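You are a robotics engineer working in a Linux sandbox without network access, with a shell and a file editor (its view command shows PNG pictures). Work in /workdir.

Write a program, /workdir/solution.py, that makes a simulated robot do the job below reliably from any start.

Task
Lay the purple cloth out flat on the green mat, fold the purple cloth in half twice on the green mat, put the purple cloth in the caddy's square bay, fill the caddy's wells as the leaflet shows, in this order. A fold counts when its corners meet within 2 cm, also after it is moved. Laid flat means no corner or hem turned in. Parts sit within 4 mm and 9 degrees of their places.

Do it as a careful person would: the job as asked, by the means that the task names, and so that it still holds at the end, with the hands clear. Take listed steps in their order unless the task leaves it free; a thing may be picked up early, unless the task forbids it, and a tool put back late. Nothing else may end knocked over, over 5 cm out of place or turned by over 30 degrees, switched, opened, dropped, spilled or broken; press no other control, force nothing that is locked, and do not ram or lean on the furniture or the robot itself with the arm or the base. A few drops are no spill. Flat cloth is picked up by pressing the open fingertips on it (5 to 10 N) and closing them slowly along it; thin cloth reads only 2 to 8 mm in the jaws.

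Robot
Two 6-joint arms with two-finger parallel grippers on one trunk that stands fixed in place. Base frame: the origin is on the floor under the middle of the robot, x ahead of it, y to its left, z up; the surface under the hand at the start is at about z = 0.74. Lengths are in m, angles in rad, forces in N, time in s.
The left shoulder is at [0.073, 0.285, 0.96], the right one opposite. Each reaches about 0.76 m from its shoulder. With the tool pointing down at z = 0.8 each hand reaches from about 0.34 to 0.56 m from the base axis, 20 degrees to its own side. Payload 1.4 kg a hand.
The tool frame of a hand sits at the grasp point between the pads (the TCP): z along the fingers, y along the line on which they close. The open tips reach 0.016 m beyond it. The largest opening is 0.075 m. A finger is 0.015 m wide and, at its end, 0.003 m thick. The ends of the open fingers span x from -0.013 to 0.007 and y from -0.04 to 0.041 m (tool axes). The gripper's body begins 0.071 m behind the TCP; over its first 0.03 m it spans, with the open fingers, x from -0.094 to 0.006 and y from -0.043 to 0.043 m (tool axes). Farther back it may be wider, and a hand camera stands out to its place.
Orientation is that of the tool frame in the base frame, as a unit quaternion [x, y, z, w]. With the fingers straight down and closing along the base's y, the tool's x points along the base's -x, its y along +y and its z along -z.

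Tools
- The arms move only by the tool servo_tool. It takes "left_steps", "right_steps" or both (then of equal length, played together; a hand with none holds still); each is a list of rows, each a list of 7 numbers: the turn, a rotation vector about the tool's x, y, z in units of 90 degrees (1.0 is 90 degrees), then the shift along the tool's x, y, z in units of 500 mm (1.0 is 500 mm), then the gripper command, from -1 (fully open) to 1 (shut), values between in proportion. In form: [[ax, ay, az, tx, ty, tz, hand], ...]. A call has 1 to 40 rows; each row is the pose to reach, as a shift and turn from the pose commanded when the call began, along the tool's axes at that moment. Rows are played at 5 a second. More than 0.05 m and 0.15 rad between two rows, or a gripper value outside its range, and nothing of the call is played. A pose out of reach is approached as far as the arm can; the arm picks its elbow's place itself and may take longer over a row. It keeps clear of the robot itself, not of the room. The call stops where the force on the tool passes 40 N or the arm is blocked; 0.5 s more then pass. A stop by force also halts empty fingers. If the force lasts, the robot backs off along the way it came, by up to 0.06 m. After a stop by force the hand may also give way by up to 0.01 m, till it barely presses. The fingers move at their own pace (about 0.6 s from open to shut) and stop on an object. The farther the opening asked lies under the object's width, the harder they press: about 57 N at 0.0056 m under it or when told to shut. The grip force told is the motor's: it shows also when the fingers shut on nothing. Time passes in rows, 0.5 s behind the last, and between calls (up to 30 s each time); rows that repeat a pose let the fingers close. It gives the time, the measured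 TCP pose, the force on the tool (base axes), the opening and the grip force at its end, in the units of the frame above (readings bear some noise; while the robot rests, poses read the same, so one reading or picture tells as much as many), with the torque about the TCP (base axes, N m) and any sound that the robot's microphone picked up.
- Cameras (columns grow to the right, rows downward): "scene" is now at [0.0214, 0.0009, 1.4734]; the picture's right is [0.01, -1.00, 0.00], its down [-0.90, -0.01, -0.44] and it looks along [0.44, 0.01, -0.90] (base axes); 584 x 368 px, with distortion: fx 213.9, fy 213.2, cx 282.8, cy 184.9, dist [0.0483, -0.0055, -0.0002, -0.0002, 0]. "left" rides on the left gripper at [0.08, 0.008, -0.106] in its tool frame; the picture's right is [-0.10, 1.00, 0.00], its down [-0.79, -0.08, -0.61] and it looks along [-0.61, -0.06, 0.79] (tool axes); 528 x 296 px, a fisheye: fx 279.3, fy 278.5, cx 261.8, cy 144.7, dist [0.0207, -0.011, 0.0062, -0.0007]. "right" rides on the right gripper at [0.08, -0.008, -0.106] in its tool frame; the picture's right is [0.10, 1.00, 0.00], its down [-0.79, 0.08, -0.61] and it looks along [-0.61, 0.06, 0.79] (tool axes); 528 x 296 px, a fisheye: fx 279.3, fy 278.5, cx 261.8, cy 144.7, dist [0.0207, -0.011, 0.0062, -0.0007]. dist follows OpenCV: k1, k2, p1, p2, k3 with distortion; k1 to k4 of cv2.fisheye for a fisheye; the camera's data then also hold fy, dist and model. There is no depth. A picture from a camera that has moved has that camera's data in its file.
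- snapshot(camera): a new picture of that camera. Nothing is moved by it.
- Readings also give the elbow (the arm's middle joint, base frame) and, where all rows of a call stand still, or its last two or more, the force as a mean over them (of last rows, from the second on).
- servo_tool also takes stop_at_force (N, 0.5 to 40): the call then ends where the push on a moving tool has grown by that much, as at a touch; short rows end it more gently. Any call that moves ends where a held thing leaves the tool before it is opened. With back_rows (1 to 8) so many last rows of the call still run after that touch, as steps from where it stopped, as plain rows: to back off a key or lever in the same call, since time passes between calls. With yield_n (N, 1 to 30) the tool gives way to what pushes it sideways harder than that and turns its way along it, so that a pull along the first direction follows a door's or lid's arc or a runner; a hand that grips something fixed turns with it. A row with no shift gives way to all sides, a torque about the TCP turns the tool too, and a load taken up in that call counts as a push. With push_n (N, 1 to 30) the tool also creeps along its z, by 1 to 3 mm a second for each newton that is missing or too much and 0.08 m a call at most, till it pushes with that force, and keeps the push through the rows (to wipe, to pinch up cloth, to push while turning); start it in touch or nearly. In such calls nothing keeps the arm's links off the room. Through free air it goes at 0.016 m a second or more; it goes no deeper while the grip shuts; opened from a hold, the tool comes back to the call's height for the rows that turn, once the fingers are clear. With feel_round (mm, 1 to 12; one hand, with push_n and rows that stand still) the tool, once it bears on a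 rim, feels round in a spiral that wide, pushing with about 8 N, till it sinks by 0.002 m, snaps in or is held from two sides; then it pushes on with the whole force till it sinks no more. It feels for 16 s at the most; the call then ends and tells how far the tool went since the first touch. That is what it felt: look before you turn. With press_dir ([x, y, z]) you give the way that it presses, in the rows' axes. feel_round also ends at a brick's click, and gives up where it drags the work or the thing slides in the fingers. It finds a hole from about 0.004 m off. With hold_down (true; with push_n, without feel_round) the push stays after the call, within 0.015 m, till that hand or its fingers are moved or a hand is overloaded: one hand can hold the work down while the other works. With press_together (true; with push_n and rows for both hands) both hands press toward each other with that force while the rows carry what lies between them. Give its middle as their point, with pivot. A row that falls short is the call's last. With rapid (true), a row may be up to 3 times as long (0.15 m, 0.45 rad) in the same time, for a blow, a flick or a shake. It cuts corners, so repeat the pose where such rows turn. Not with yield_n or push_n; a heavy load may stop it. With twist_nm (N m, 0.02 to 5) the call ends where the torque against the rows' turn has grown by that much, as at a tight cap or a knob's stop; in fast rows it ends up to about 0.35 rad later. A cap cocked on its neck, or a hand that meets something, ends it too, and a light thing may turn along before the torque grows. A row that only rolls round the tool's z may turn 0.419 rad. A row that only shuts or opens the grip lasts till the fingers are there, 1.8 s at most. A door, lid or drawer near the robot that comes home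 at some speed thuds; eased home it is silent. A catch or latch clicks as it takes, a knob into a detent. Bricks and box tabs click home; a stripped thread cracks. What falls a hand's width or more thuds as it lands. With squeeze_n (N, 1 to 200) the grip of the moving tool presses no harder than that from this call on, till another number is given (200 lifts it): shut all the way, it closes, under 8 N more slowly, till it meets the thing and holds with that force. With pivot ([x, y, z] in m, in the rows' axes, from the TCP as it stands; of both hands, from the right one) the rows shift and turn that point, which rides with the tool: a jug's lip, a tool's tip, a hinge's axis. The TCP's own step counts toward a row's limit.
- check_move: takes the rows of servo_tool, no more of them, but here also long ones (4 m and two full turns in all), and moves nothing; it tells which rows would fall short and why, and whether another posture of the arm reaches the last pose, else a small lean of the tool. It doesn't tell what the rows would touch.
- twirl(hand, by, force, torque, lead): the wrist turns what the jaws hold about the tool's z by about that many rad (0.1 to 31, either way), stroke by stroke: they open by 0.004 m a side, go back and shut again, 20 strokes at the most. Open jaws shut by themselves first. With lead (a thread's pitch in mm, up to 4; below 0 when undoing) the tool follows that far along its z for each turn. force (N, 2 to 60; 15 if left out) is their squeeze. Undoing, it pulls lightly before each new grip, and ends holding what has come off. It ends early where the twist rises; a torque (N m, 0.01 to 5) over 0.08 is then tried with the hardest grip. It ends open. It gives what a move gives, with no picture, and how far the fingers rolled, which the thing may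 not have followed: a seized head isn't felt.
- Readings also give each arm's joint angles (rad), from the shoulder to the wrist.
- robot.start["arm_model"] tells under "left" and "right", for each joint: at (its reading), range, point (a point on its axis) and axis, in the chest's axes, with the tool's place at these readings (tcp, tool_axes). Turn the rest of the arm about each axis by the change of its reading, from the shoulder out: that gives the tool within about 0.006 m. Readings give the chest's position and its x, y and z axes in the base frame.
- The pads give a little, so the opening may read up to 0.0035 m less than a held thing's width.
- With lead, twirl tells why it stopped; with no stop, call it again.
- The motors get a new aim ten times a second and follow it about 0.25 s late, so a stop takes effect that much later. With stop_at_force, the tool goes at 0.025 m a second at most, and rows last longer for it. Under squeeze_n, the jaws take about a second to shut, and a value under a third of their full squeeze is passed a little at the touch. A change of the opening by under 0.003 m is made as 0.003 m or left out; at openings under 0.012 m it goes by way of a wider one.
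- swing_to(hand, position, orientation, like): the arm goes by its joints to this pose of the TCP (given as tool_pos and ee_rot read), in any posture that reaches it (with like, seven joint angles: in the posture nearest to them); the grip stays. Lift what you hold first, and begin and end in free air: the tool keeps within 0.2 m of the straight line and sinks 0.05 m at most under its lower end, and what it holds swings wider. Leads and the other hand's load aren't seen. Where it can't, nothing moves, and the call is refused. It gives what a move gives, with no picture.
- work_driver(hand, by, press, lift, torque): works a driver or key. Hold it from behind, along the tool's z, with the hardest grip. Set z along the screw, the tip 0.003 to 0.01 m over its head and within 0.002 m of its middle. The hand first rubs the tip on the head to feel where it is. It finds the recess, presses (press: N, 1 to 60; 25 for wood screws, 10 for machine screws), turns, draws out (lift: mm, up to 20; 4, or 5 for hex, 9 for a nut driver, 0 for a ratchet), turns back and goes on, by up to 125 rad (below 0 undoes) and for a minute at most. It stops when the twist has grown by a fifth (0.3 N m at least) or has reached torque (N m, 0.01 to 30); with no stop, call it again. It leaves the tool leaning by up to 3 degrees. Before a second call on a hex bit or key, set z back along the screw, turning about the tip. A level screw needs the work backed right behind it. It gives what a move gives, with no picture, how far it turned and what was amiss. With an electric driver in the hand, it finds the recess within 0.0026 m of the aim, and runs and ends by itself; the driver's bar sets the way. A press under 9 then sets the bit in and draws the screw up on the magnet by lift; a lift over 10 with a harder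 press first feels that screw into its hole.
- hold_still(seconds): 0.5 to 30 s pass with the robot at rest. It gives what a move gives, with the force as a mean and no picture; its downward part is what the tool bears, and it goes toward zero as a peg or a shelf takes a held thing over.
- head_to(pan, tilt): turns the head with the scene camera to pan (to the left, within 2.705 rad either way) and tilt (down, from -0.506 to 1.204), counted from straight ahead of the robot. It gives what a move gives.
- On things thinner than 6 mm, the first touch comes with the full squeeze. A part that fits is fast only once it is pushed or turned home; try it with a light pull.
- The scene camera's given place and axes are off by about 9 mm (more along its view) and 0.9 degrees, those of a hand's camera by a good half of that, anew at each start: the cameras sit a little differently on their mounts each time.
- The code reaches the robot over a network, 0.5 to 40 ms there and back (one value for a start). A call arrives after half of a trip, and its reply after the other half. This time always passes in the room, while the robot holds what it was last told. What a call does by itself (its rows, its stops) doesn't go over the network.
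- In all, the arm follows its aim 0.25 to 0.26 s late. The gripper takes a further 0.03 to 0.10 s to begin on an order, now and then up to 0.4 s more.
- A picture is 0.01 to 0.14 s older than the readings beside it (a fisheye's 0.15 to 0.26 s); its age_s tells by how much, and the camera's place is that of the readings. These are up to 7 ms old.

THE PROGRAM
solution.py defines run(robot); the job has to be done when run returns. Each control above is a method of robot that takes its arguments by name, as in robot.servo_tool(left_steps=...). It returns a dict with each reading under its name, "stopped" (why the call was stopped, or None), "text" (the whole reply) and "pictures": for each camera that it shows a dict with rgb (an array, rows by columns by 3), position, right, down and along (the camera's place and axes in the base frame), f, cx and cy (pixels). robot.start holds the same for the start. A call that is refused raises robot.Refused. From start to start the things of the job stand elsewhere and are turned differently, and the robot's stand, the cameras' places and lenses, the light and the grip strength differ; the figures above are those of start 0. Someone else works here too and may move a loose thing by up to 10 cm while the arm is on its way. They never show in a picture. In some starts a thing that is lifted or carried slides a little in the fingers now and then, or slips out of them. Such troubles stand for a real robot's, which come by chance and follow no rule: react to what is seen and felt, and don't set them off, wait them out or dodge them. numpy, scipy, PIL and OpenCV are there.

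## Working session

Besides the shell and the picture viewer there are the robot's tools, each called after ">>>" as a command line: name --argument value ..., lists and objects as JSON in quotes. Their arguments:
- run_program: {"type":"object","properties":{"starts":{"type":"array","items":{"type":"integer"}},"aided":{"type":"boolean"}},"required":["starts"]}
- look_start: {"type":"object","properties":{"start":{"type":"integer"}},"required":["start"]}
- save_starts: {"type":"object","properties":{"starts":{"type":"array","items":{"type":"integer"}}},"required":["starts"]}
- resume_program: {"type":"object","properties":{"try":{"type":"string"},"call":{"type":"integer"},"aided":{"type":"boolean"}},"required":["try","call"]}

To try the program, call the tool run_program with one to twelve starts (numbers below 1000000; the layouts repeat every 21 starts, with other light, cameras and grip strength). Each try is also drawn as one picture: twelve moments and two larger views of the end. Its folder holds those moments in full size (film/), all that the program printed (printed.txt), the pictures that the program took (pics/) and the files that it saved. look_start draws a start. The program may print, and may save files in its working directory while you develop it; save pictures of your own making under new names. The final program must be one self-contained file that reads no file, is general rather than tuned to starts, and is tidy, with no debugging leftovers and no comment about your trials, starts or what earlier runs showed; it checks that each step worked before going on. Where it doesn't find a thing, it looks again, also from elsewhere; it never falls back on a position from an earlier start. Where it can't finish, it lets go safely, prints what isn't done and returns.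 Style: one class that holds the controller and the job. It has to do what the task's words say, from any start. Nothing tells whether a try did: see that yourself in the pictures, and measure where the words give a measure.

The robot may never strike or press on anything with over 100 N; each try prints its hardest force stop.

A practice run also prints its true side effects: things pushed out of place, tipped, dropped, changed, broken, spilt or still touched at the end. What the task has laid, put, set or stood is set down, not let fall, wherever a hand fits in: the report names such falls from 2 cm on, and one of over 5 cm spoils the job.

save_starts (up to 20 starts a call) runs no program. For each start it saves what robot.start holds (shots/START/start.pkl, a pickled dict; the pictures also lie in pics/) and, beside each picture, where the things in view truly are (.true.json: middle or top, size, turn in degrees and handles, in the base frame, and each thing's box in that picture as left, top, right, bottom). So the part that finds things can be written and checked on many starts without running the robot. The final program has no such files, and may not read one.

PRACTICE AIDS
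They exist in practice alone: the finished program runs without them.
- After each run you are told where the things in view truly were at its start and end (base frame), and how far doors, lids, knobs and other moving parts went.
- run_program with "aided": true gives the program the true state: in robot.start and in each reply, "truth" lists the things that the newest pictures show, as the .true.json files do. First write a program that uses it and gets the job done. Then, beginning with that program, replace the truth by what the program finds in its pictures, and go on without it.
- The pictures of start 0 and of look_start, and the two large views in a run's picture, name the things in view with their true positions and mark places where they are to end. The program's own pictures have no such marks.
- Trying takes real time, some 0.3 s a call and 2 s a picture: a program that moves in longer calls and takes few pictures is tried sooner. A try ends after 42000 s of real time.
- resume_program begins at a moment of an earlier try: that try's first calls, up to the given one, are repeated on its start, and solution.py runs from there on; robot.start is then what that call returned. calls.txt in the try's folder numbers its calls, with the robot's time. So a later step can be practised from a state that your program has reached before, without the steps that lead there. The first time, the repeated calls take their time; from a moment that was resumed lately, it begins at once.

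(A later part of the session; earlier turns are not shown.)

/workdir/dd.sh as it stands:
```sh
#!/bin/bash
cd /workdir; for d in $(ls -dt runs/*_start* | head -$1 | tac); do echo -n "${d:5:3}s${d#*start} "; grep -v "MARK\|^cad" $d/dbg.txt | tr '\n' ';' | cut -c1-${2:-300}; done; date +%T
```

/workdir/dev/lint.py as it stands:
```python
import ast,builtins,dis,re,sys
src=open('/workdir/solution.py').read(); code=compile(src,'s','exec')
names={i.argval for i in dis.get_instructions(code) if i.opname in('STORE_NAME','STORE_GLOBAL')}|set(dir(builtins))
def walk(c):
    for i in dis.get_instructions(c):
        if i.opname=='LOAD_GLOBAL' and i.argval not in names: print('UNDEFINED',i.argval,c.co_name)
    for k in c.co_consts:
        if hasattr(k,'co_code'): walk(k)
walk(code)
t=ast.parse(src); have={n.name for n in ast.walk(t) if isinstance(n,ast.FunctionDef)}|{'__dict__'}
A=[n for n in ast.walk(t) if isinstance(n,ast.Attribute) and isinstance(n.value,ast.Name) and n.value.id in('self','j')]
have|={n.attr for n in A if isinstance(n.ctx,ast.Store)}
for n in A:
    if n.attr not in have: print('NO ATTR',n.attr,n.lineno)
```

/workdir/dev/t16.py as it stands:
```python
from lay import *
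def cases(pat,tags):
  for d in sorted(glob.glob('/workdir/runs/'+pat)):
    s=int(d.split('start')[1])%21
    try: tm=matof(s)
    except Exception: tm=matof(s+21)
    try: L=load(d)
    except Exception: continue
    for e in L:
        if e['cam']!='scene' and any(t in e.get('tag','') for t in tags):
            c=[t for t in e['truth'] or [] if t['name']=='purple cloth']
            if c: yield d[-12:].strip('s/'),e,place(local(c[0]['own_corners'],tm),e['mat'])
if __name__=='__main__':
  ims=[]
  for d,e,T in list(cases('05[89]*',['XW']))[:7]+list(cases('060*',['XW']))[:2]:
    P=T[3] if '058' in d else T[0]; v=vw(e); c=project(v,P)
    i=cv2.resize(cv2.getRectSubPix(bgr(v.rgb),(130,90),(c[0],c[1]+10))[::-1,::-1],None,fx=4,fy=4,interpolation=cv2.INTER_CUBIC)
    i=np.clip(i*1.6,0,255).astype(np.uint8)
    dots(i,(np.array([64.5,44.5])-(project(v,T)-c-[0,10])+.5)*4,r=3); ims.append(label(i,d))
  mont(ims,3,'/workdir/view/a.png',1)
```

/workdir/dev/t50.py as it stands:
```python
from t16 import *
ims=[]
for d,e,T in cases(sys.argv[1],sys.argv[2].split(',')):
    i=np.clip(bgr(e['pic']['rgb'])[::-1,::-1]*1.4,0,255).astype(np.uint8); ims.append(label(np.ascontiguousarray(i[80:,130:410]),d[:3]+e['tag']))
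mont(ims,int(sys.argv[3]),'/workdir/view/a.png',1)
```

>>> resume_program --try "099_start61" --call 139 --aided true

```text
start 61: the program ran to its end; ended at 253 s after 6 calls; force stops 0; side effects: none; picture: runs/105_start61/film.png
truly, at the start (base frame, m): purple cloth middle [0.477, 0.059, 0.749], its own corners [[0.584, 0.065, 0.762], [0.306, -0.009, 0.766], [0.357, 0.016, 0.748], [0.594, 0.184, 0.743]], 43% lying open; green mat top [0.352, 0.326, 0.741], turned -55.0 degrees; caddy's square bay top [0.651, -0.049, 0.745], turned -55.0 degrees; wax tin middle [0.549, -0.165, 0.76], turned -64.0 degrees; chrome paste tin middle [0.569, -0.356, 0.76], turned 127.0 degrees; alloy polish bottle middle [0.506, -0.255, 0.782], turned -2.0 degrees; touch-up paint bottle middle [0.423, -0.13, 0.77], turned 67.0 degrees; visor spray bottle middle [0.578, -0.227, 0.785], turned 84.0 degrees; saddle soap bottle middle [0.474, -0.201, 0.78], turned 53.0 degrees; spoke brush middle [0.474, -0.079, 0.777], turned 132.0 degrees
truly, at the end (base frame, m):
```

>>> resume_program --try "099_start61" --call 139 --aided true

```text
start 61: the program ran to its end; ended at 253 s after 6 calls; force stops 0; side effects: none; picture: runs/106_start61/film.png
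truly, at the start (base frame, m): purple cloth middle [0.477, 0.059, 0.749], its own corners [[0.584, 0.065, 0.762], [0.306, -0.009, 0.766], [0.357, 0.016, 0.748], [0.594, 0.184, 0.743]], 43% lying open; green mat top [0.352, 0.326, 0.741], turned -55.0 degrees; caddy's square bay top [0.651, -0.049, 0.745], turned -55.0 degrees; wax tin middle [0.549, -0.165, 0.76], turned -64.0 degrees; chrome paste tin middle [0.569, -0.356, 0.76], turned 127.0 degrees; alloy polish bottle middle [0.506, -0.255, 0.782], turned -2.0 degrees; touch-up paint bottle middle [0.423, -0.13, 0.77], turned 67.0 degrees; visor spray bottle middle [0.578, -0.227, 0.785], turned 84.0 degrees; saddle soap bottle middle [0.474, -0.201, 0.78], turned 53.0 degrees; spoke brush middle [0.474, -0.079, 0.777], turned 132.0 degrees
truly, at the end (base frame, m):
```

```bash
cd /workdir && ./dd.sh 4; cd dev; sed -i 's/i\[60:,90:440\]/i[80:,130:410]/' t50.py; python3 t50.py '10[3-6]*' XBe1,XBe2 4
```

```text
103s61 lowfin;EXC ValueError('not enough values to unpack (expected 2, got 1)') ['experiment:2072', 'fold2:2062', 'hover:1219'];
104s61 lowarc;EXC ValueError('not enough values to unpack (expected 2, got 1)') ['experiment:2072', 'fold2:2062', 'hover:1219'];
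105s61 l60;EXC ValueError('not enough values to unpack (expected 2, got 1)') ['experiment:2072', 'fold2:2062', 'hover:1219'];
106s61 d24;EXC ValueError('not enough values to unpack (expected 2, got 1)') ['experiment:2072', 'fold2:2062', 'hover:1219'];
12:50:55Traceback (most recent call last):
  File "/workdir/dev/t50.py", line 5, in <module>
    mont(ims,int(sys.argv[3]),'/workdir/view/a.png',1)
    ~~~~^^^^^^^^^^^^^^^^^^^^^^^^^^^^^^^^^^^^^^^^^^^^^^
  File "/workdir/dev/mont.py", line 4, in mont
    h=max(i.shape[0] for i in ims); w=max(i.shape[1] for i in ims)
ValueError: max() iterable argument is empty
```

View /workdir/view/a.png

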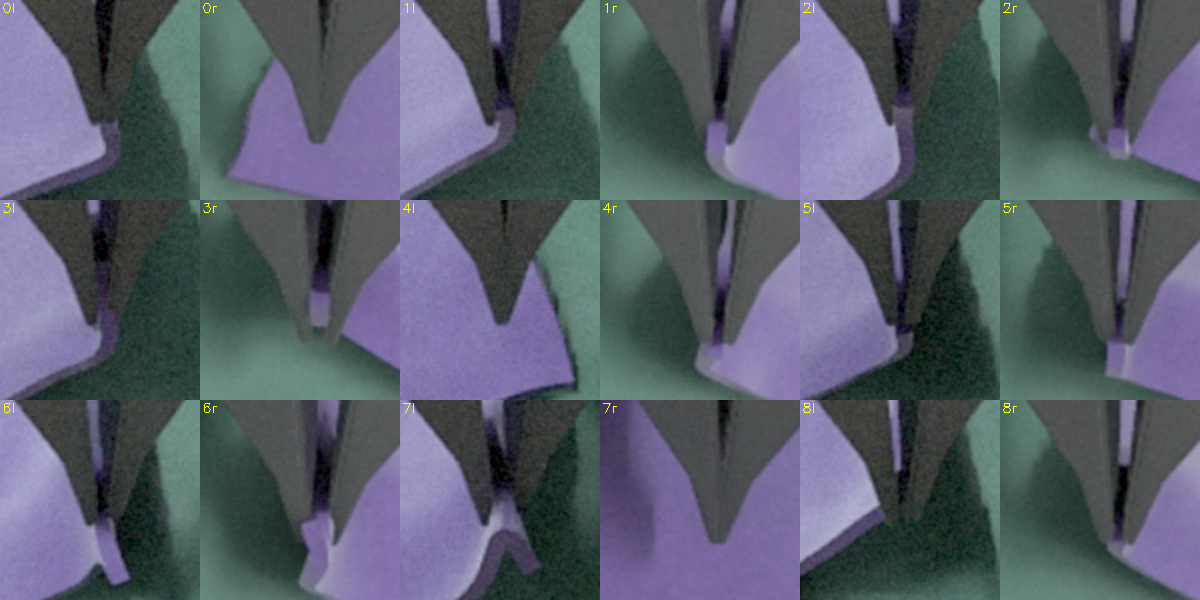

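```bash
cd /workdir && cat dev/e44.py && cat dev/variant.txt && cat mk.sh && cat dd.sh
```

```text
def rel(j,tag,h='left'):
    v=j.snapshot(h); v.hidden=np.zeros(1); keep(j,v,'XB'+tag); P=local(TT(j),j.mat); d=P-P[2]
    return tag+' '+' '.join(n+'%.0f/%.0f'%tuple(1e3*x[:2]) for n,x in zip('ABCD',d) if n!='C')
P0=((0.08,0.065,0),(0.31,0.118,0),(0.53,0.134,0),(0.77,0.103,-0.2),(0.94,0.057,-0.2),(1,0.022,-0.2))
def fold2(j,V):
    h='left'; j.snapshot('scene'); T=TT(j); ends=[at_height(T[[1,2]].mean(0),.747),at_height(T[3],.747)]
    way=unit(ends[0]-ends[1]); closing=heading(way); far=np.cross(way,UP); edge=ends[1]+V['lat']*far
    flipped=better_flipped(h,(edge,closing),(edge+.3*way,closing)); dep=V.get('dep',.034)
    g={h:j.plan_bite(h,edge,closing,dep,V.get('t0',.1),flipped)}; j.hover(g,dep+OUTSIDE,rise=.08); j.look(h)
    start=j.bite(g,closing)[h]; span=ends[0]-ends[1]-2*((start-edge)@way)*way+V.get('more',0)*way
    route=[]
    for s,z,t,*r in V.get('path',P0):
        yaw,lean,x=(r+[0,0,0])[:3]; route.append((start+s*span+z*UP+x*far,jaw_axes(closing+yaw,t,lean,flipped)))
    j.carry({h:route}); j.settle({h:route[-1][0]},.002,2); w=j.width(h); a=rel(j,'e1'); j.grip({h:V.get('open',.03)},3)
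    tip,R=j.pose(h); j.follow({h:[(tip-.04*R[:,2],R)]},.015,adapt=True)
    j.rise(h,z=.85); j.swing({h:j.viewpoint(h,ends[0]-.07*way+.07*far,.27)},{h:FULL_OPENING},rest=2)
    D('w%.0f'%(1e3*w),a,rel(j,'e2'),'M%.0f'%(1e3*cdist(TT(j)[:,:2],TT(j)[:,:2]).max()),'top',j.robot.truth['purple cloth']['top_z'])
def experiment(j):
    V=nextv(); back(j,*V['at']); fold2(j,V)
[dict(at=('099_start61','139'),**v) for v in (
dict(n='lowfin',lat=.075,path=((0.08,0.065,0.1),(0.31,0.118,-.05),(0.53,0.125,-.4),(0.72,0.085,-0.8),(.86,0.04,-1),(.95,0.022,-1.1),(1.04,.018,-1.1))),
dict(n='lowarc',lat=.075,path=((0.1,0.05,0),(0.3,0.075,-.4),(0.55,0.075,-.8),(0.8,0.055,-1.1),(1.04,.018,-1.1))),
dict(n='l60',lat=.06,path=((0.08,0.065,0.1),(0.31,0.118,-.1),(0.55,0.134,-.5),(0.82,0.103,-0.9),(1.0,0.057,-1.1),(1.04,0.018,-1.1))),
dict(n='d24',lat=.075,dep=.024,more=-.006,path=((0.08,0.065,0.1),(0.31,0.118,-.1),(0.55,0.134,-.5),(0.82,0.103,-0.9),(1.0,0.057,-1.1),(1.04,0.018,-1.1))),
)]
#!/bin/bash
# usage: mk.sh [experiment file]
cd /workdir
if [ -n "$1" ]; then cat src/p*.py dev/devtools.py "$@" > solution.py; else cat src/p*.py src/tail.py > solution.py; fi
python3 -m py_compile solution.py
python3 dev/lint.py
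#!/bin/bash
cd /workdir; for d in $(ls -dt runs/*_start* | head -$1 | tac); do echo -n "${d:5:3}s${d#*start} "; grep -v "MARK\|^cad" $d/dbg.txt | tr '\n' ';' | cut -c1-${2:-300}; done; date +%T
```

```bash
cd /workdir && cat src/p4_cloth.py
```

```text
    # ---- Handling the cloth ------------------------------------------------------------
    def survey_cloth(self):
        """The cloth's outline as the head sees it with the hands out of the way."""
        self.park()
        for pan in (0.0, 0.5, -0.5):
            shape = cloth_shape(self.scene(pan), self.mat, np.arange(-0.36, 0.36, 0.002),
                                np.arange(-0.72, 0.4, 0.002), CLOTH_Z)
            if shape is not None and shape.area > 0.005:
                return shape
        raise Trouble("the purple cloth is not to be seen")

    def hover(self, goals, opening, rise=0.06):
        """Brings the hands over their poses from above."""
        self.rise(*goals, z=0.86)
        self.swing({hand: self.reach(hand, at_height(tip, 0.9), axes) for hand, (tip, axes) in goals.items()},
                   dict.fromkeys(goals, opening))
        self.follow({hand: [(tip + rise * UP, axes)] for hand, (tip, axes) in goals.items()}, adapt=True)

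    def touch_down(self, goals, force, clear):
        """Lines the fingertips up `clear` over their poses, and sets them down with this force."""
        above = {hand: (tip + clear * UP, axes) for hand, (tip, axes) in goals.items()}
        self.follow({hand: [pose] for hand, pose in above.items()}, 0.012)
        self.settle({hand: pose[0] for hand, pose in above.items()}, 0.002)
        self.follow({hand: [pose] for hand, pose in goals.items()}, 0.01)
        if force:
            self.press(goals, force)

    def plan_bite(self, hand, edge, closing, depth, tilt, flipped, onward=()):
        """The pose with one fingertip beside the cloth's edge and the other this deep on it, leaning only sideways.

        It is followed by poses for the `onward` stations (point, closing, tilt), which keep the pinched edge level.
        """
        options = []
        for lean, swivel in product(np.arange(-0.8, 0.81, 0.05), (0, 0.15, -0.15, 0.3, -0.3)):
            axes = jaw_axes(closing + swivel, tilt, lean, flipped)
            inner = at_height(edge + depth * towards(closing), MAT_Z + 0.005 * abs(axes[2, 0]) + tilt * (depth + OUTSIDE) / 2)
            poses = [(inner - (depth + OUTSIDE) / 2 * towards(closing + swivel), axes)]
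            poses += [(point, about_z(way) @ about_y(tilt - tilted) @ about_z(-closing) @ axes) for point, way, tilted in onward]
            options.append((abs(lean) + 1.5 * abs(swivel), poses))
        return self.choose(hand, options, depth + OUTSIDE)[0]

    def bite(self, goals, closing, follow=1.0):
        """Pins the cloth with the inner fingertips and slowly brings the outer ones up to them. Gives the pinned spots."""
        self.touch_down(goals, 7.0, 0.018)
        shares, commands, pinned = np.r_[np.linspace(0, 1, 8), 1], {}, {}
        for hand in goals:
            tip, axes = self.pose(hand)
            slide = self.width(hand) / 2 * axes[:, 1] * np.sign(axes[:, 1] @ towards(closing))
            pinned[hand] = tip + slide
            point, axes, _ = forward(hand, self.command[hand])
            commands[hand] = [inverse(hand, (point + follow * (share * slide * [1, 1, 0] + LEAD * towards(closing)), axes))[0] for share in shares]
        if not self.play(commands, {hand: self.opening[hand] * (1 - shares) for hand in goals}, squeeze_n=200):
            self.grip({hand: 0.0 for hand in goals})
        return pinned

    def left_behind(self, hand, edge, closing, depth):
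        """Whether a layer of the cloth still lies on the mat between `edge` and this depth."""
        view = self.look(hand)
        pixels = project(view, grid((*edge[:2], closing), np.linspace(depth / 2, depth, 8), np.linspace(-0.008, 0.008, 5), CLOTH_Z))
        return (sample(view.purple, pixels) * (1 - sample(view.hidden, pixels, 1))).mean() > 0.4

    def holds_cloth(self, hand):
        return self.opening[hand] == 0 and self.width(hand) > 0.0008

    def carry(self, routes, step=0.02):
        done = self.follow(routes, step, adapt=True)
        if not all(self.holds_cloth(hand) for hand in routes):
            raise Trouble("the cloth slipped out of the fingers")
        if not done:
            raise Trouble("an arm was held up while it carried the cloth")

    def put_down_cloth(self):
        """Lays whatever the hands still hold of the cloth out on the mat and lets go."""
        holding = [hand for hand in SIDE if self.holds_cloth(hand)]
        empty = [hand for hand in SIDE if hand not in holding]
        if empty:
            self.grip({hand: max(0.03, self.opening[hand]) for hand in empty})
            self.park(*empty)
        if holding:
            routes = {}
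            for hand in holding:
                tip, axes = self.pose(hand)
                y = 0.12 * SIDE[hand] * (len(holding) - 1)
                stops = [[0.1, y, tip[2]], [-0.12, y, 0.765]] if tip[2] > 0.82 else [local(at_height(tip, 0.76), self.sheet)]
                routes[hand] = [(place(stop, self.sheet), axes) for stop in stops]
            self.follow(routes, 0.02, adapt=True)
            self.grip({hand: 0.03 for hand in holding}, 3)
            self.park(*holding)

    @contextmanager
    def handling_cloth(self):
        """Frees the hands if the step within fails, so that another can be tried."""
        try:
            yield
        except Trouble as trouble:
            D(trouble)
            self.put_down_cloth()

    # ---- Laying the cloth flat ---------------------------------------------------------
    def touchdown(self, sheet):
        """The farthest place (x and y in `sheet`) from which the hands can start to draw the hanging cloth down."""
        spots = np.array(list(product(np.arange(0, 0.221, 0.005), (0, -0.03, -0.06, -0.09, 0.03, 0.06), [0])))
        fine = local(place(spots, sheet), self.mat)[:, 0] < np.where(spots[:, 1] < 0, 0.19, 0.235)
        for hand, side in SIDE.items():
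            fine &= np.linalg.norm((place(spots + [0.018, 0.138 * side, 0], sheet) - arm_base(hand))[:, :2], axis=1) < 0.775
        return spots[np.argmax(fine + spots[:, 0] - 0.3 * np.abs(spots[:, 1])), :2]

    def best_place(self, half, strains):
        """The frame on the mat, for a cloth of these half sides, at which the strains that it gives are least."""
        frames = [np.r_[place([x, y, 0], self.mat)[:2], self.mat[2] + yaw]
                  for x, y, yaw in product(np.linspace(-0.1, 0.1, 13), np.linspace(-0.05, 0.05, 7), np.linspace(-0.3, 0.3, 7))
                  if (np.abs(about_z(yaw)[:2, :2]) @ half + np.abs([x, y])).max() < MAT_HALF - 0.019]
        return min(frames, key=lambda frame: np.sum(np.maximum(strains(frame), 0) ** 2) + 0.05 * np.sum((frame - self.mat) ** 2))

    def sheet_strains(self, frame):
        """What makes it hard for the arms to lay the open cloth here, and to take it up again."""
        near = {hand: place([-0.15, 0.15 * side, 0], frame) for hand, side in SIDE.items()}
        run_up, aside = self.touchdown(frame)
        return [0.21 - run_up, 3 * (0.17 - run_up), 0.2 * abs(aside), distance("right", near["right"]) - 0.48,
                *(weight * (least - point[0]) for point in near.values() for weight, least in ((0.4, 0.3), (4, 0.2)))]

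    def strip_strains(self, frame):
        """What makes it hard for the arms to lay the cloth here in the first fold, and to fold it again."""
        start = place([[-STRIP_START, -0.15, 0], [-STRIP_START, 0.15, 0]], frame)
        return [10 * (0.195 - start[:, 0].min()), 5 * (-0.24 - local(start, self.mat)[:, 0].min()),
                2 * (distance("left", place([0, -0.14, 0], frame)) - 0.43), distance("right", place([0, -0.14, 0], frame)) - 0.55]

    def lies_open(self, shape):
        """Whether the cloth lies in one layer, with its near hem stretched out."""
        seen = cloth_box(shape, self.sheet[2])[2]
        return shape.area > 0.82 * CLOTH_SIDE ** 2 and np.linalg.norm(seen[1] - seen[0]) > 0.9 * CLOTH_SIDE

    def far_corners(self, shape):
        """For the left and the right side, the open cloth's far corner and the way to where it would lie if flat."""
        seen = cloth_box(shape, self.sheet[2])[2]
        ahead = 0.975 * CLOTH_SIDE * unit(np.cross(seen[1] - seen[0], UP))
        return {1: (seen[2], seen[1] + ahead - seen[2]), -1: (seen[3], seen[0] + ahead - seen[3])}

    def lies_flat(self, shape):
        corners = cloth_box(shape, self.sheet[2])[2]
        sides = np.linalg.norm(corners - np.roll(corners, 1, 0), axis=1)
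        diagonals = np.linalg.norm(corners[:2] - corners[2:], axis=1) / np.sqrt(2)
        return (min(*sides, *diagonals) > 0.915 * CLOTH_SIDE and shape.area > 0.9 * CLOTH_SIDE ** 2
                and np.abs(local(corners, self.mat)[:, :2]).max() < MAT_HALF)

    def pull_corner(self, side, corner, shift):
        """Pinches the open cloth's edge just before its far corner on this side, and draws it along the mat."""
        edge, closing = corner - 0.025 * towards(self.sheet[2]), self.sheet[2] - side * np.pi / 2
        hand = min(SIDE, key=lambda hand: distance(hand, edge))
        goal = {hand: self.plan_bite(hand, edge, closing, 0.028, 0.0, better_flipped(hand, (edge, closing)))[0]}
        self.hover(goal, 0.028 + OUTSIDE)
        self.bite(goal, closing)
        tip, axes = self.pose(hand)
        self.carry({hand: [(tip + 0.015 * UP, axes), (tip + 0.008 * UP + shift + 0.008 * unit(shift), axes)]}, 0.012)
        self.grip({hand: 0.025}, 2)

    def choose_hem(self, shape):
        """The corners, for the right and the left hand, that most likely end one free hem."""
        options = []
        for pair in combinations(shape.corners, 2):
            right, left = sorted(pair, key=lambda corner: corner.point @ towards(self.mat[2] + 2.0))
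            length = np.linalg.norm(right.point - left.point)
            if abs(length / CLOTH_SIDE - 0.96) < 0.1 and max(distance("right", right.point), distance("left", left.point)) < 0.72:
                shadow = hem_shadow(shape.view, right.point, left.point)
                height = RAISED_Z if shadow > 0.28 else CLOTH_Z
                options.append((shadow - 2 * (right.share + left.share),
                                {"right": corner_at(right, height), "left": corner_at(left, height)}))
        if not options:
            raise Trouble("no free hem of the cloth is to be seen")
        return max(options, key=lambda option: option[0])[1]

    def inspect_corner(self, hand, corner):
        """The corner as the hand sees it from over the cloth, where it stands out against the table."""
        sight = towards(heading(corner.point - corner.eye)) + 0.7 * corner.outward
        roll = np.clip(wrap(heading(sight) - bearing(hand, corner.point)), -1.4, 1.4)
        self.rise(hand)
        self.swing({hand: self.viewpoint(hand, corner.point, 0.24, roll)}, {hand: FULL_OPENING})
        return corner_near(self.look(hand), corner.point, corner.outward).point

    def plan_scoop(self, hand, point, inward, flipped):
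        """The fingertips' way for slipping one finger under a raised corner."""
        options = []
        for swivel, tilt, lean, flip in product((0, -0.25, -0.5, 0.25), (0.7, 0.55, 0.85, 1.0), np.arange(-0.6, 0.61, 0.15), (0, 1)):
            way, end = towards(inward + swivel), point + 0.025 * towards(inward)
            axes = jaw_axes(inward + swivel, tilt, lean, flip)
            middle = 0.015 * axes[:, 1] * np.sign(axes[:, 1] @ way)
            poses = [(end - back * way + lift * UP + middle, axes) for back, lift in
                     ((0.036, 0.012), (0.036, -0.013), (0.016, -0.013), (0.016, 0.006), (0.002, 0.006))]
            room = self.clearance(poses[1], 0.03)[1]
            options.append((np.hypot(swivel, tilt - 0.7) + 2.5 * abs(lean) + 60 * max(0.015 - room, 0) + (flip != flipped), poses, flip))
        return self.choose(hand, options, 0.03, room=(-1, 0.002))

    def plan_nip(self, hand, tip, closing, flipped):
        """The most upright pose in which the hand can come down on `tip`."""
        options = []
        for swivel, lean, aside, flip in product((0, 0.2, -0.2, 0.4, -0.4), np.arange(0, 1.1, 0.05), (0, 0.5, -0.5, 1, -1), (0, 1)):
            axes = turn(lean * towards(bearing(hand, tip) + aside - np.pi / 2)) @ jaw_axes(closing + swivel, 0, 0, flip)
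            options.append((abs(swivel) + lean + abs(axes[2, 1]) + 0.3 * (flip != flipped), [(tip, axes), (tip + 0.05 * UP, axes)], flip))
        return self.choose(hand, options, 0.04)

    def scoop_corner(self, hand, poses):
        """Slips one finger under a corner that lies on other layers, and shuts the other on it."""
        self.hover({hand: poses[0]}, 0.03, rise=0.03)
        self.look(hand)
        self.follow({hand: poses[:1]}, 0.012)
        self.settle({hand: poses[0][0]}, 0.002)
        self.follow({hand: poses[1:]}, 0.006)
        self.grip({hand: 0.0}, 4, squeeze_n=200)

    def nip_corner(self, hand, pose, raised):
        """Takes a corner from above, with the fingers centred on the cloth's tip if that stands up."""
        tip, axes = pose
        self.hover({hand: pose}, 0.042)
        view, offsets = self.look(hand), np.outer(np.arange(-0.03, 0.031, 0.001), unit(axes[:, 1] * [1, 1, 0]))
        across = sample(view.purple, project(view, tip + 0.01 * UP + offsets))
        if across.sum() < 6:
            raise Trouble("a corner of the cloth is not where it was expected")
        tip = tip + raised * across @ offsets / across.sum()
        self.touch_down({hand: (tip, axes)}, 0 if raised else 7.0, 0.028)
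        self.grip({hand: 0.0}, 4, squeeze_n=200)

    def take_corner(self, hand, corner, facing, gently):
        """Takes hold of a hem's corner. Gives the fingertips' offset from it, their spot on the hem and the hand's flip."""
        inward, closing, drawn_in = {"left": (-1.2, 0.2, 0.024), "right": (0.7, 0.5, -0.01)}[hand]
        point = self.inspect_corner(hand, corner)
        raised, offset = point[2] > CLOTH_Z + 0.005, None
        flipped = better_flipped(hand, (point, facing + closing), (place([-0.13, 0.14 * SIDE[hand], 0], self.sheet), self.sheet[2]))
        if raised and hand == "right":
            with suppress(Trouble):
                poses, flipped = self.plan_scoop(hand, point, facing + closing, flipped)
                self.scoop_corner(hand, poses)
                offset = self.pose(hand)[0] - point
        if offset is None:
            raised = raised and (gently or hand == "right")
            offset = (0.012 if raised else 0.017) * towards(facing + inward)
            tip = at_height(point + offset, RAISED_Z - 0.016 if raised else MAT_Z)
            poses, flipped = self.plan_nip(hand, tip, facing + closing, flipped)
            self.nip_corner(hand, poses[0], raised)
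        if not self.holds_cloth(hand):
            raise Trouble(f"the {hand} hand missed its corner of the cloth")
        return offset, hem_spot(hand, offset + drawn_in * towards(facing), facing), flipped

    def carry_hem(self, hold, frame, stations, slack=-0.001):
        """Carries the hem's middle through stations: x and z in `frame`, the hands' tilt, and y if it is not 0."""
        routes = {hand: [(place([x, sum(y) - slack * SIDE[hand], z] + spot, frame), jaw_axes(frame[2], tilt, 0, flipped))
                         for x, z, tilt, *y in stations] for hand, (spot, flipped) in hold.items()}
        self.carry(routes)
        return {hand: route[-1][0] for hand, route in routes.items()}

    def make_room(self, pivot):
        """Leans the left hand, and swings its corner about the hem's other end, till the right arm can pass."""
        tip, axes = self.pose("left")
        line = towards(bearing("right", pivot))
        share = np.clip((0.21 - (tip - pivot) @ np.cross(UP, line)) / 0.08, 0, 1)
        if share > 0.2:
            goal = at_height(pivot + about_z(-0.16 * share) @ (tip - pivot) * 0.98, tip[2] + 0.03)
            self.carry({"left": [(tip + 0.025 * UP, axes), (goal, turn(-0.4 * share * line) @ axes)]})

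    def spread(self, hem, gently=True):
        """Lifts the cloth by one hem till it hangs open, and draws it down onto the mat."""
        sheet, hold, corners = self.sheet, {}, {}
        facing = heading(hem["left"].point - hem["right"].point) - np.pi / 2
        for hand in SIDE:
            offset, *hold[hand] = self.take_corner(hand, hem[hand], facing, gently)
            if hand == "left":
                self.make_room(hem["right"].point)
            corners[hand] = self.pose(hand)[0] - offset
        start = hem_frame(corners)
        start[2] = sheet[2] + wrap(start[2] - sheet[2])
        for gone, turned, z, tilt in ((0.15, 0.15, 0.86, 0.1), (0.5, 0.55, 0.97, 0.4), (1, 1, 1.07, 0.4)):
            self.carry_hem(hold, start + (sheet - start) * [gone, gone, turned], [(0, z, tilt)], 0.005)
        run_up, aside = self.touchdown(sheet)
        self.carry_hem(hold, sheet, [(run_up, 1.045, 0.8, aside)])
        self.reply = self.robot.hold_still(seconds=1.0)
        tips = self.carry_hem(hold, sheet, [(run_up - share * (run_up + 0.146), z, 0.8 - 0.4 * share, aside * max(1 - share / 0.8, 0))
                                            for share, z in ((0.3, 0.995), (0.57, 0.94), (0.79, 0.87), (0.92, 0.81), (1, 0.753))])
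        self.settle({hand: tip + 0.008 * SIDE[hand] * towards(sheet[2] + np.pi / 2) for hand, tip in tips.items()}, 0.003, 1)
        self.grip({hand: 0.03 for hand in SIDE}, 3)

    # ---- Folding and stowing -----------------------------------------------------------
    def fold_first(self, shape):
        """Lifts the near hem, lays the hanging cloth down from its other hem and brings the hems together."""
        sheet, _, seen = cloth_box(shape, self.mat[2])
        corners = {"right": seen[0], "left": seen[1]}
        outward = {hand: towards(sheet[2] + side * 0.75 * np.pi) for hand, side in SIDE.items()}
        flips = {hand: better_flipped(hand, (corners[hand], sheet[2])) for hand in SIDE}

        def bites():
            return {hand: self.plan_bite(hand, place([0, -0.012 * side, 0], (*corners[hand][:2], sheet[2])),
                                         sheet[2], CORNER_BITE, 0.0, flips[hand])[0] for hand, side in SIDE.items()}

        self.hover(bites(), CORNER_BITE + OUTSIDE)
        corners = {hand: corner_near(self.look(hand), corners[hand], outward[hand]).point for hand in SIDE}
        pinned = self.bite(bites(), sheet[2], 0)
        hold = {hand: (hem_spot(hand, pinned[hand] - corners[hand], sheet[2]) - [0.004, 0, 0], flips[hand]) for hand in SIDE}
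        strip = self.best_place([0.085, 0.15], self.strip_strains)
        frame = np.r_[place([-STRIP_START, 0, 0], strip)[:2], strip[2]]
        self.carry_hem(hold, hem_frame(corners), [(0, 0.8, 0.3)], 0.003)
        self.carry_hem(hold, frame, [(0.11, 1.055, 0.3), (0, 1.05, 0.3)])
        self.reply = self.robot.hold_still(seconds=1.0)
        self.carry_hem(hold, frame, [(0.115, 0.995, 0.2), (0.225, 0.94, 0.2), (0.235, 0.895, 0.2), (0.17, 0.86, 0.3)])
        under = {hand: corner_near(self.look(hand), place([0.08, 0.15 * side, CLOTH_Z], frame), outward[hand], 0.07).point
                 for hand, side in SIDE.items()}
        hem = hem_frame(under)
        # The second fold pushes the inner layer out and away, so it is laid a little left of and before its place.
        hem[:2] = place([-0.01, 0.011, 0], hem)[:2]
        self.settle(self.carry_hem(hold, hem, [(0.068, 0.818, 0.4), (0.025, 0.778, 0.4), (0, 0.758, 0.4)]), 0.002, 2)
        self.grip({hand: 0.025 for hand in SIDE}, 2)
        self.folds = 1

    def fold_second(self, shape):
        """Takes both layers at the strip's right end and lays them over onto its left end."""
        hand, (strip, _, seen) = "left", cloth_box(shape, self.mat[2])
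        closing = strip[2] + np.pi / 2
        flipped = better_flipped(hand, ((seen[0] + seen[3]) / 2, closing), ((seen[1] + seen[2]) / 2, closing))
        ends = []
        for corner, side in ((seen[1], 1), (seen[0], -1)):
            self.hover({hand: (corner - 0.005 * towards(strip[2]), jaw_axes(closing, 0, 0, flipped))}, 0.034 + OUTSIDE, rise=0.08)
            ends.append(outer_corner(self.look(hand), at_height(corner, 0.747), strip[2], side))
        way = unit(ends[0] - ends[1])
        closing, edge = heading(way), ends[1] + 0.078 * np.cross(way, UP)
        start = self.bite({hand: self.plan_bite(hand, edge, closing, 0.034, 0.1, flipped)[0]}, closing)[hand]
        span = ends[0] - ends[1] - 2 * ((start - edge) @ way) * way - 0.003 * np.cross(way, UP)
        route = [(start + share * span + height * UP, jaw_axes(closing, tilt, 0, flipped)) for share, height, tilt in
                 ((0, 0.008, 0.1), (0.08, 0.065, 0.1), (0.31, 0.118, -0.05), (0.55, 0.134, -0.4),
                  (0.82, 0.103, -0.8), (1, 0.057, -1), (1.04, 0.018, -1))]
        self.lift_layers(hand, route[:3], edge, closing, 0.024)
        self.carry({hand: route[3:]})
        self.settle({hand: route[-1][0]}, 0.002, 2)
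        self.slip_out(hand)
        self.folds = 2

    def slip_out(self, hand):
        """Lets go of the cloth and draws the fingers back along themselves."""
        self.grip({hand: 0.03}, 3)
        tip, axes = self.pose(hand)
        self.follow({hand: [(tip - 0.04 * axes[:, 2], axes)]}, 0.015, adapt=True)

    def lift_layers(self, hand, route, edge, closing, depth):
        """Lifts the pinched layers along `route`, and lays them back if one of them stays on the mat."""
        self.carry({hand: route[1:]})
        if self.left_behind(hand, edge, closing, depth):
            self.carry({hand: route[-2::-1]})
            self.grip({hand: 0.03}, 3)
            raise Trouble("the fingers missed a layer of the cloth")

    def stow(self, shape):
        """Draws the folded cloth by its closed edge into the bay, or first to where the right hand reaches it."""
        stack, size, _ = cloth_box(shape, self.mat[2])
        edge = place([0, -size[1] / 2, STACK_Z], stack)
        hand = "right" if distance("right", edge) < 0.63 else "left"
        self.swing({hand: self.viewpoint(hand, edge, 0.28)}, {hand: FULL_OPENING})
        seen = cloth_box(cloth_near(self.look(hand), at_height(stack, STACK_Z), 0.15), stack[2])[2]
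        edge, closing = seen[0] + (0.5 + STOW_ASIDE / 0.15) * (seen[3] - seen[0]), heading(seen[3] - seen[0]) + np.pi / 2
        bay = np.r_[place(at_height(BAY_MIDDLE + [STOW_ASIDE - 0.006, 0], 0), self.caddy)[:2], self.caddy[2]]
        start = local(edge + 0.034 * towards(closing), bay)
        if hand == "left":
            track, heights = towing_track(start, closing - bay[2], [-0.07, 0.225], 0), ((0.225, 0.26), (0.76, 0.768))
        else:
            track = towing_track(start, closing - bay[2], [0, -0.048], 0.5)
            heights = (-0.048, -0.025, 0.04, 0.14, 0.26), (0.77, 0.786, 0.8, 0.8, 0.772)
        onward = [(place([x, y, np.interp(y, *heights)], bay), bay[2] + trailing, 0.3) for x, y, trailing in track]
        pose, *route = self.plan_bite(hand, edge, closing, 0.034, 0.2, better_flipped(hand, (edge, closing), onward[-1][:2]), onward)
        self.hover({hand: pose}, 0.034 + OUTSIDE)
        pinned = self.bite({hand: pose}, closing)[hand]
        self.carry({hand: [(pinned + 0.02 * UP, pose[1])] + route}, 0.015)
        self.settle({hand: route[-1][0]}, 0.003, 1)
        self.slip_out(hand)

    def looks_folded(self, shape):
        """Whether the outline is that of the cloth after the folds that were made."""
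        size = cloth_box(shape, self.mat[2])[1]
        return (self.folds > 0 and np.abs(size - [0.165, 0.3 if self.folds == 1 else 0.165]).max() < 0.035
                and shape.area > 0.8 * size.prod())

    def lay_flat(self):
        """Spreads the cloth, and pulls out a corner that has stayed behind. Gives its outline."""
        pulls = 0
        for _ in range(7):
            shape = self.survey_cloth()
            if self.lies_flat(shape):
                return shape
            with self.handling_cloth():
                if self.lies_open(shape) and pulls < 2:
                    pulls += 1
                    side, pull = max(self.far_corners(shape).items(), key=lambda entry: np.linalg.norm(entry[1][1]))
                    self.pull_corner(side, *pull)
                else:
                    pulls = 0
                    self.spread(self.choose_hem(shape))
        raise Trouble("the cloth could not be laid flat")

    def pack_cloth(self):
        """Lays, folds and stows the cloth, each time going on from the state in which it is seen."""
        shape = self.lay_flat()
        for _ in range(10):
            if not self.looks_folded(shape):
                self.folds = 0
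                if not self.lies_open(shape):
                    shape = self.lay_flat()
            near_left = cloth_box(shape, self.sheet[2])[2][1]
            with self.handling_cloth():
                if self.folds == 0 and near_left[0] < NEAREST_CORNER:
                    self.pull_corner(1, self.far_corners(shape)[1][0], (NEAREST_CORNER + 0.012 - near_left[0]) * towards(self.sheet[2] / 2))
                elif self.folds == 0:
                    self.fold_first(shape)
                elif self.folds == 1:
                    self.fold_second(shape)
                elif local(shape.middle, self.caddy)[1] > CADDY_HALF[1]:
                    self.stow(shape)
                else:
                    return shape
            shape = self.survey_cloth()
        raise Trouble("the cloth could not be folded and stowed")
```

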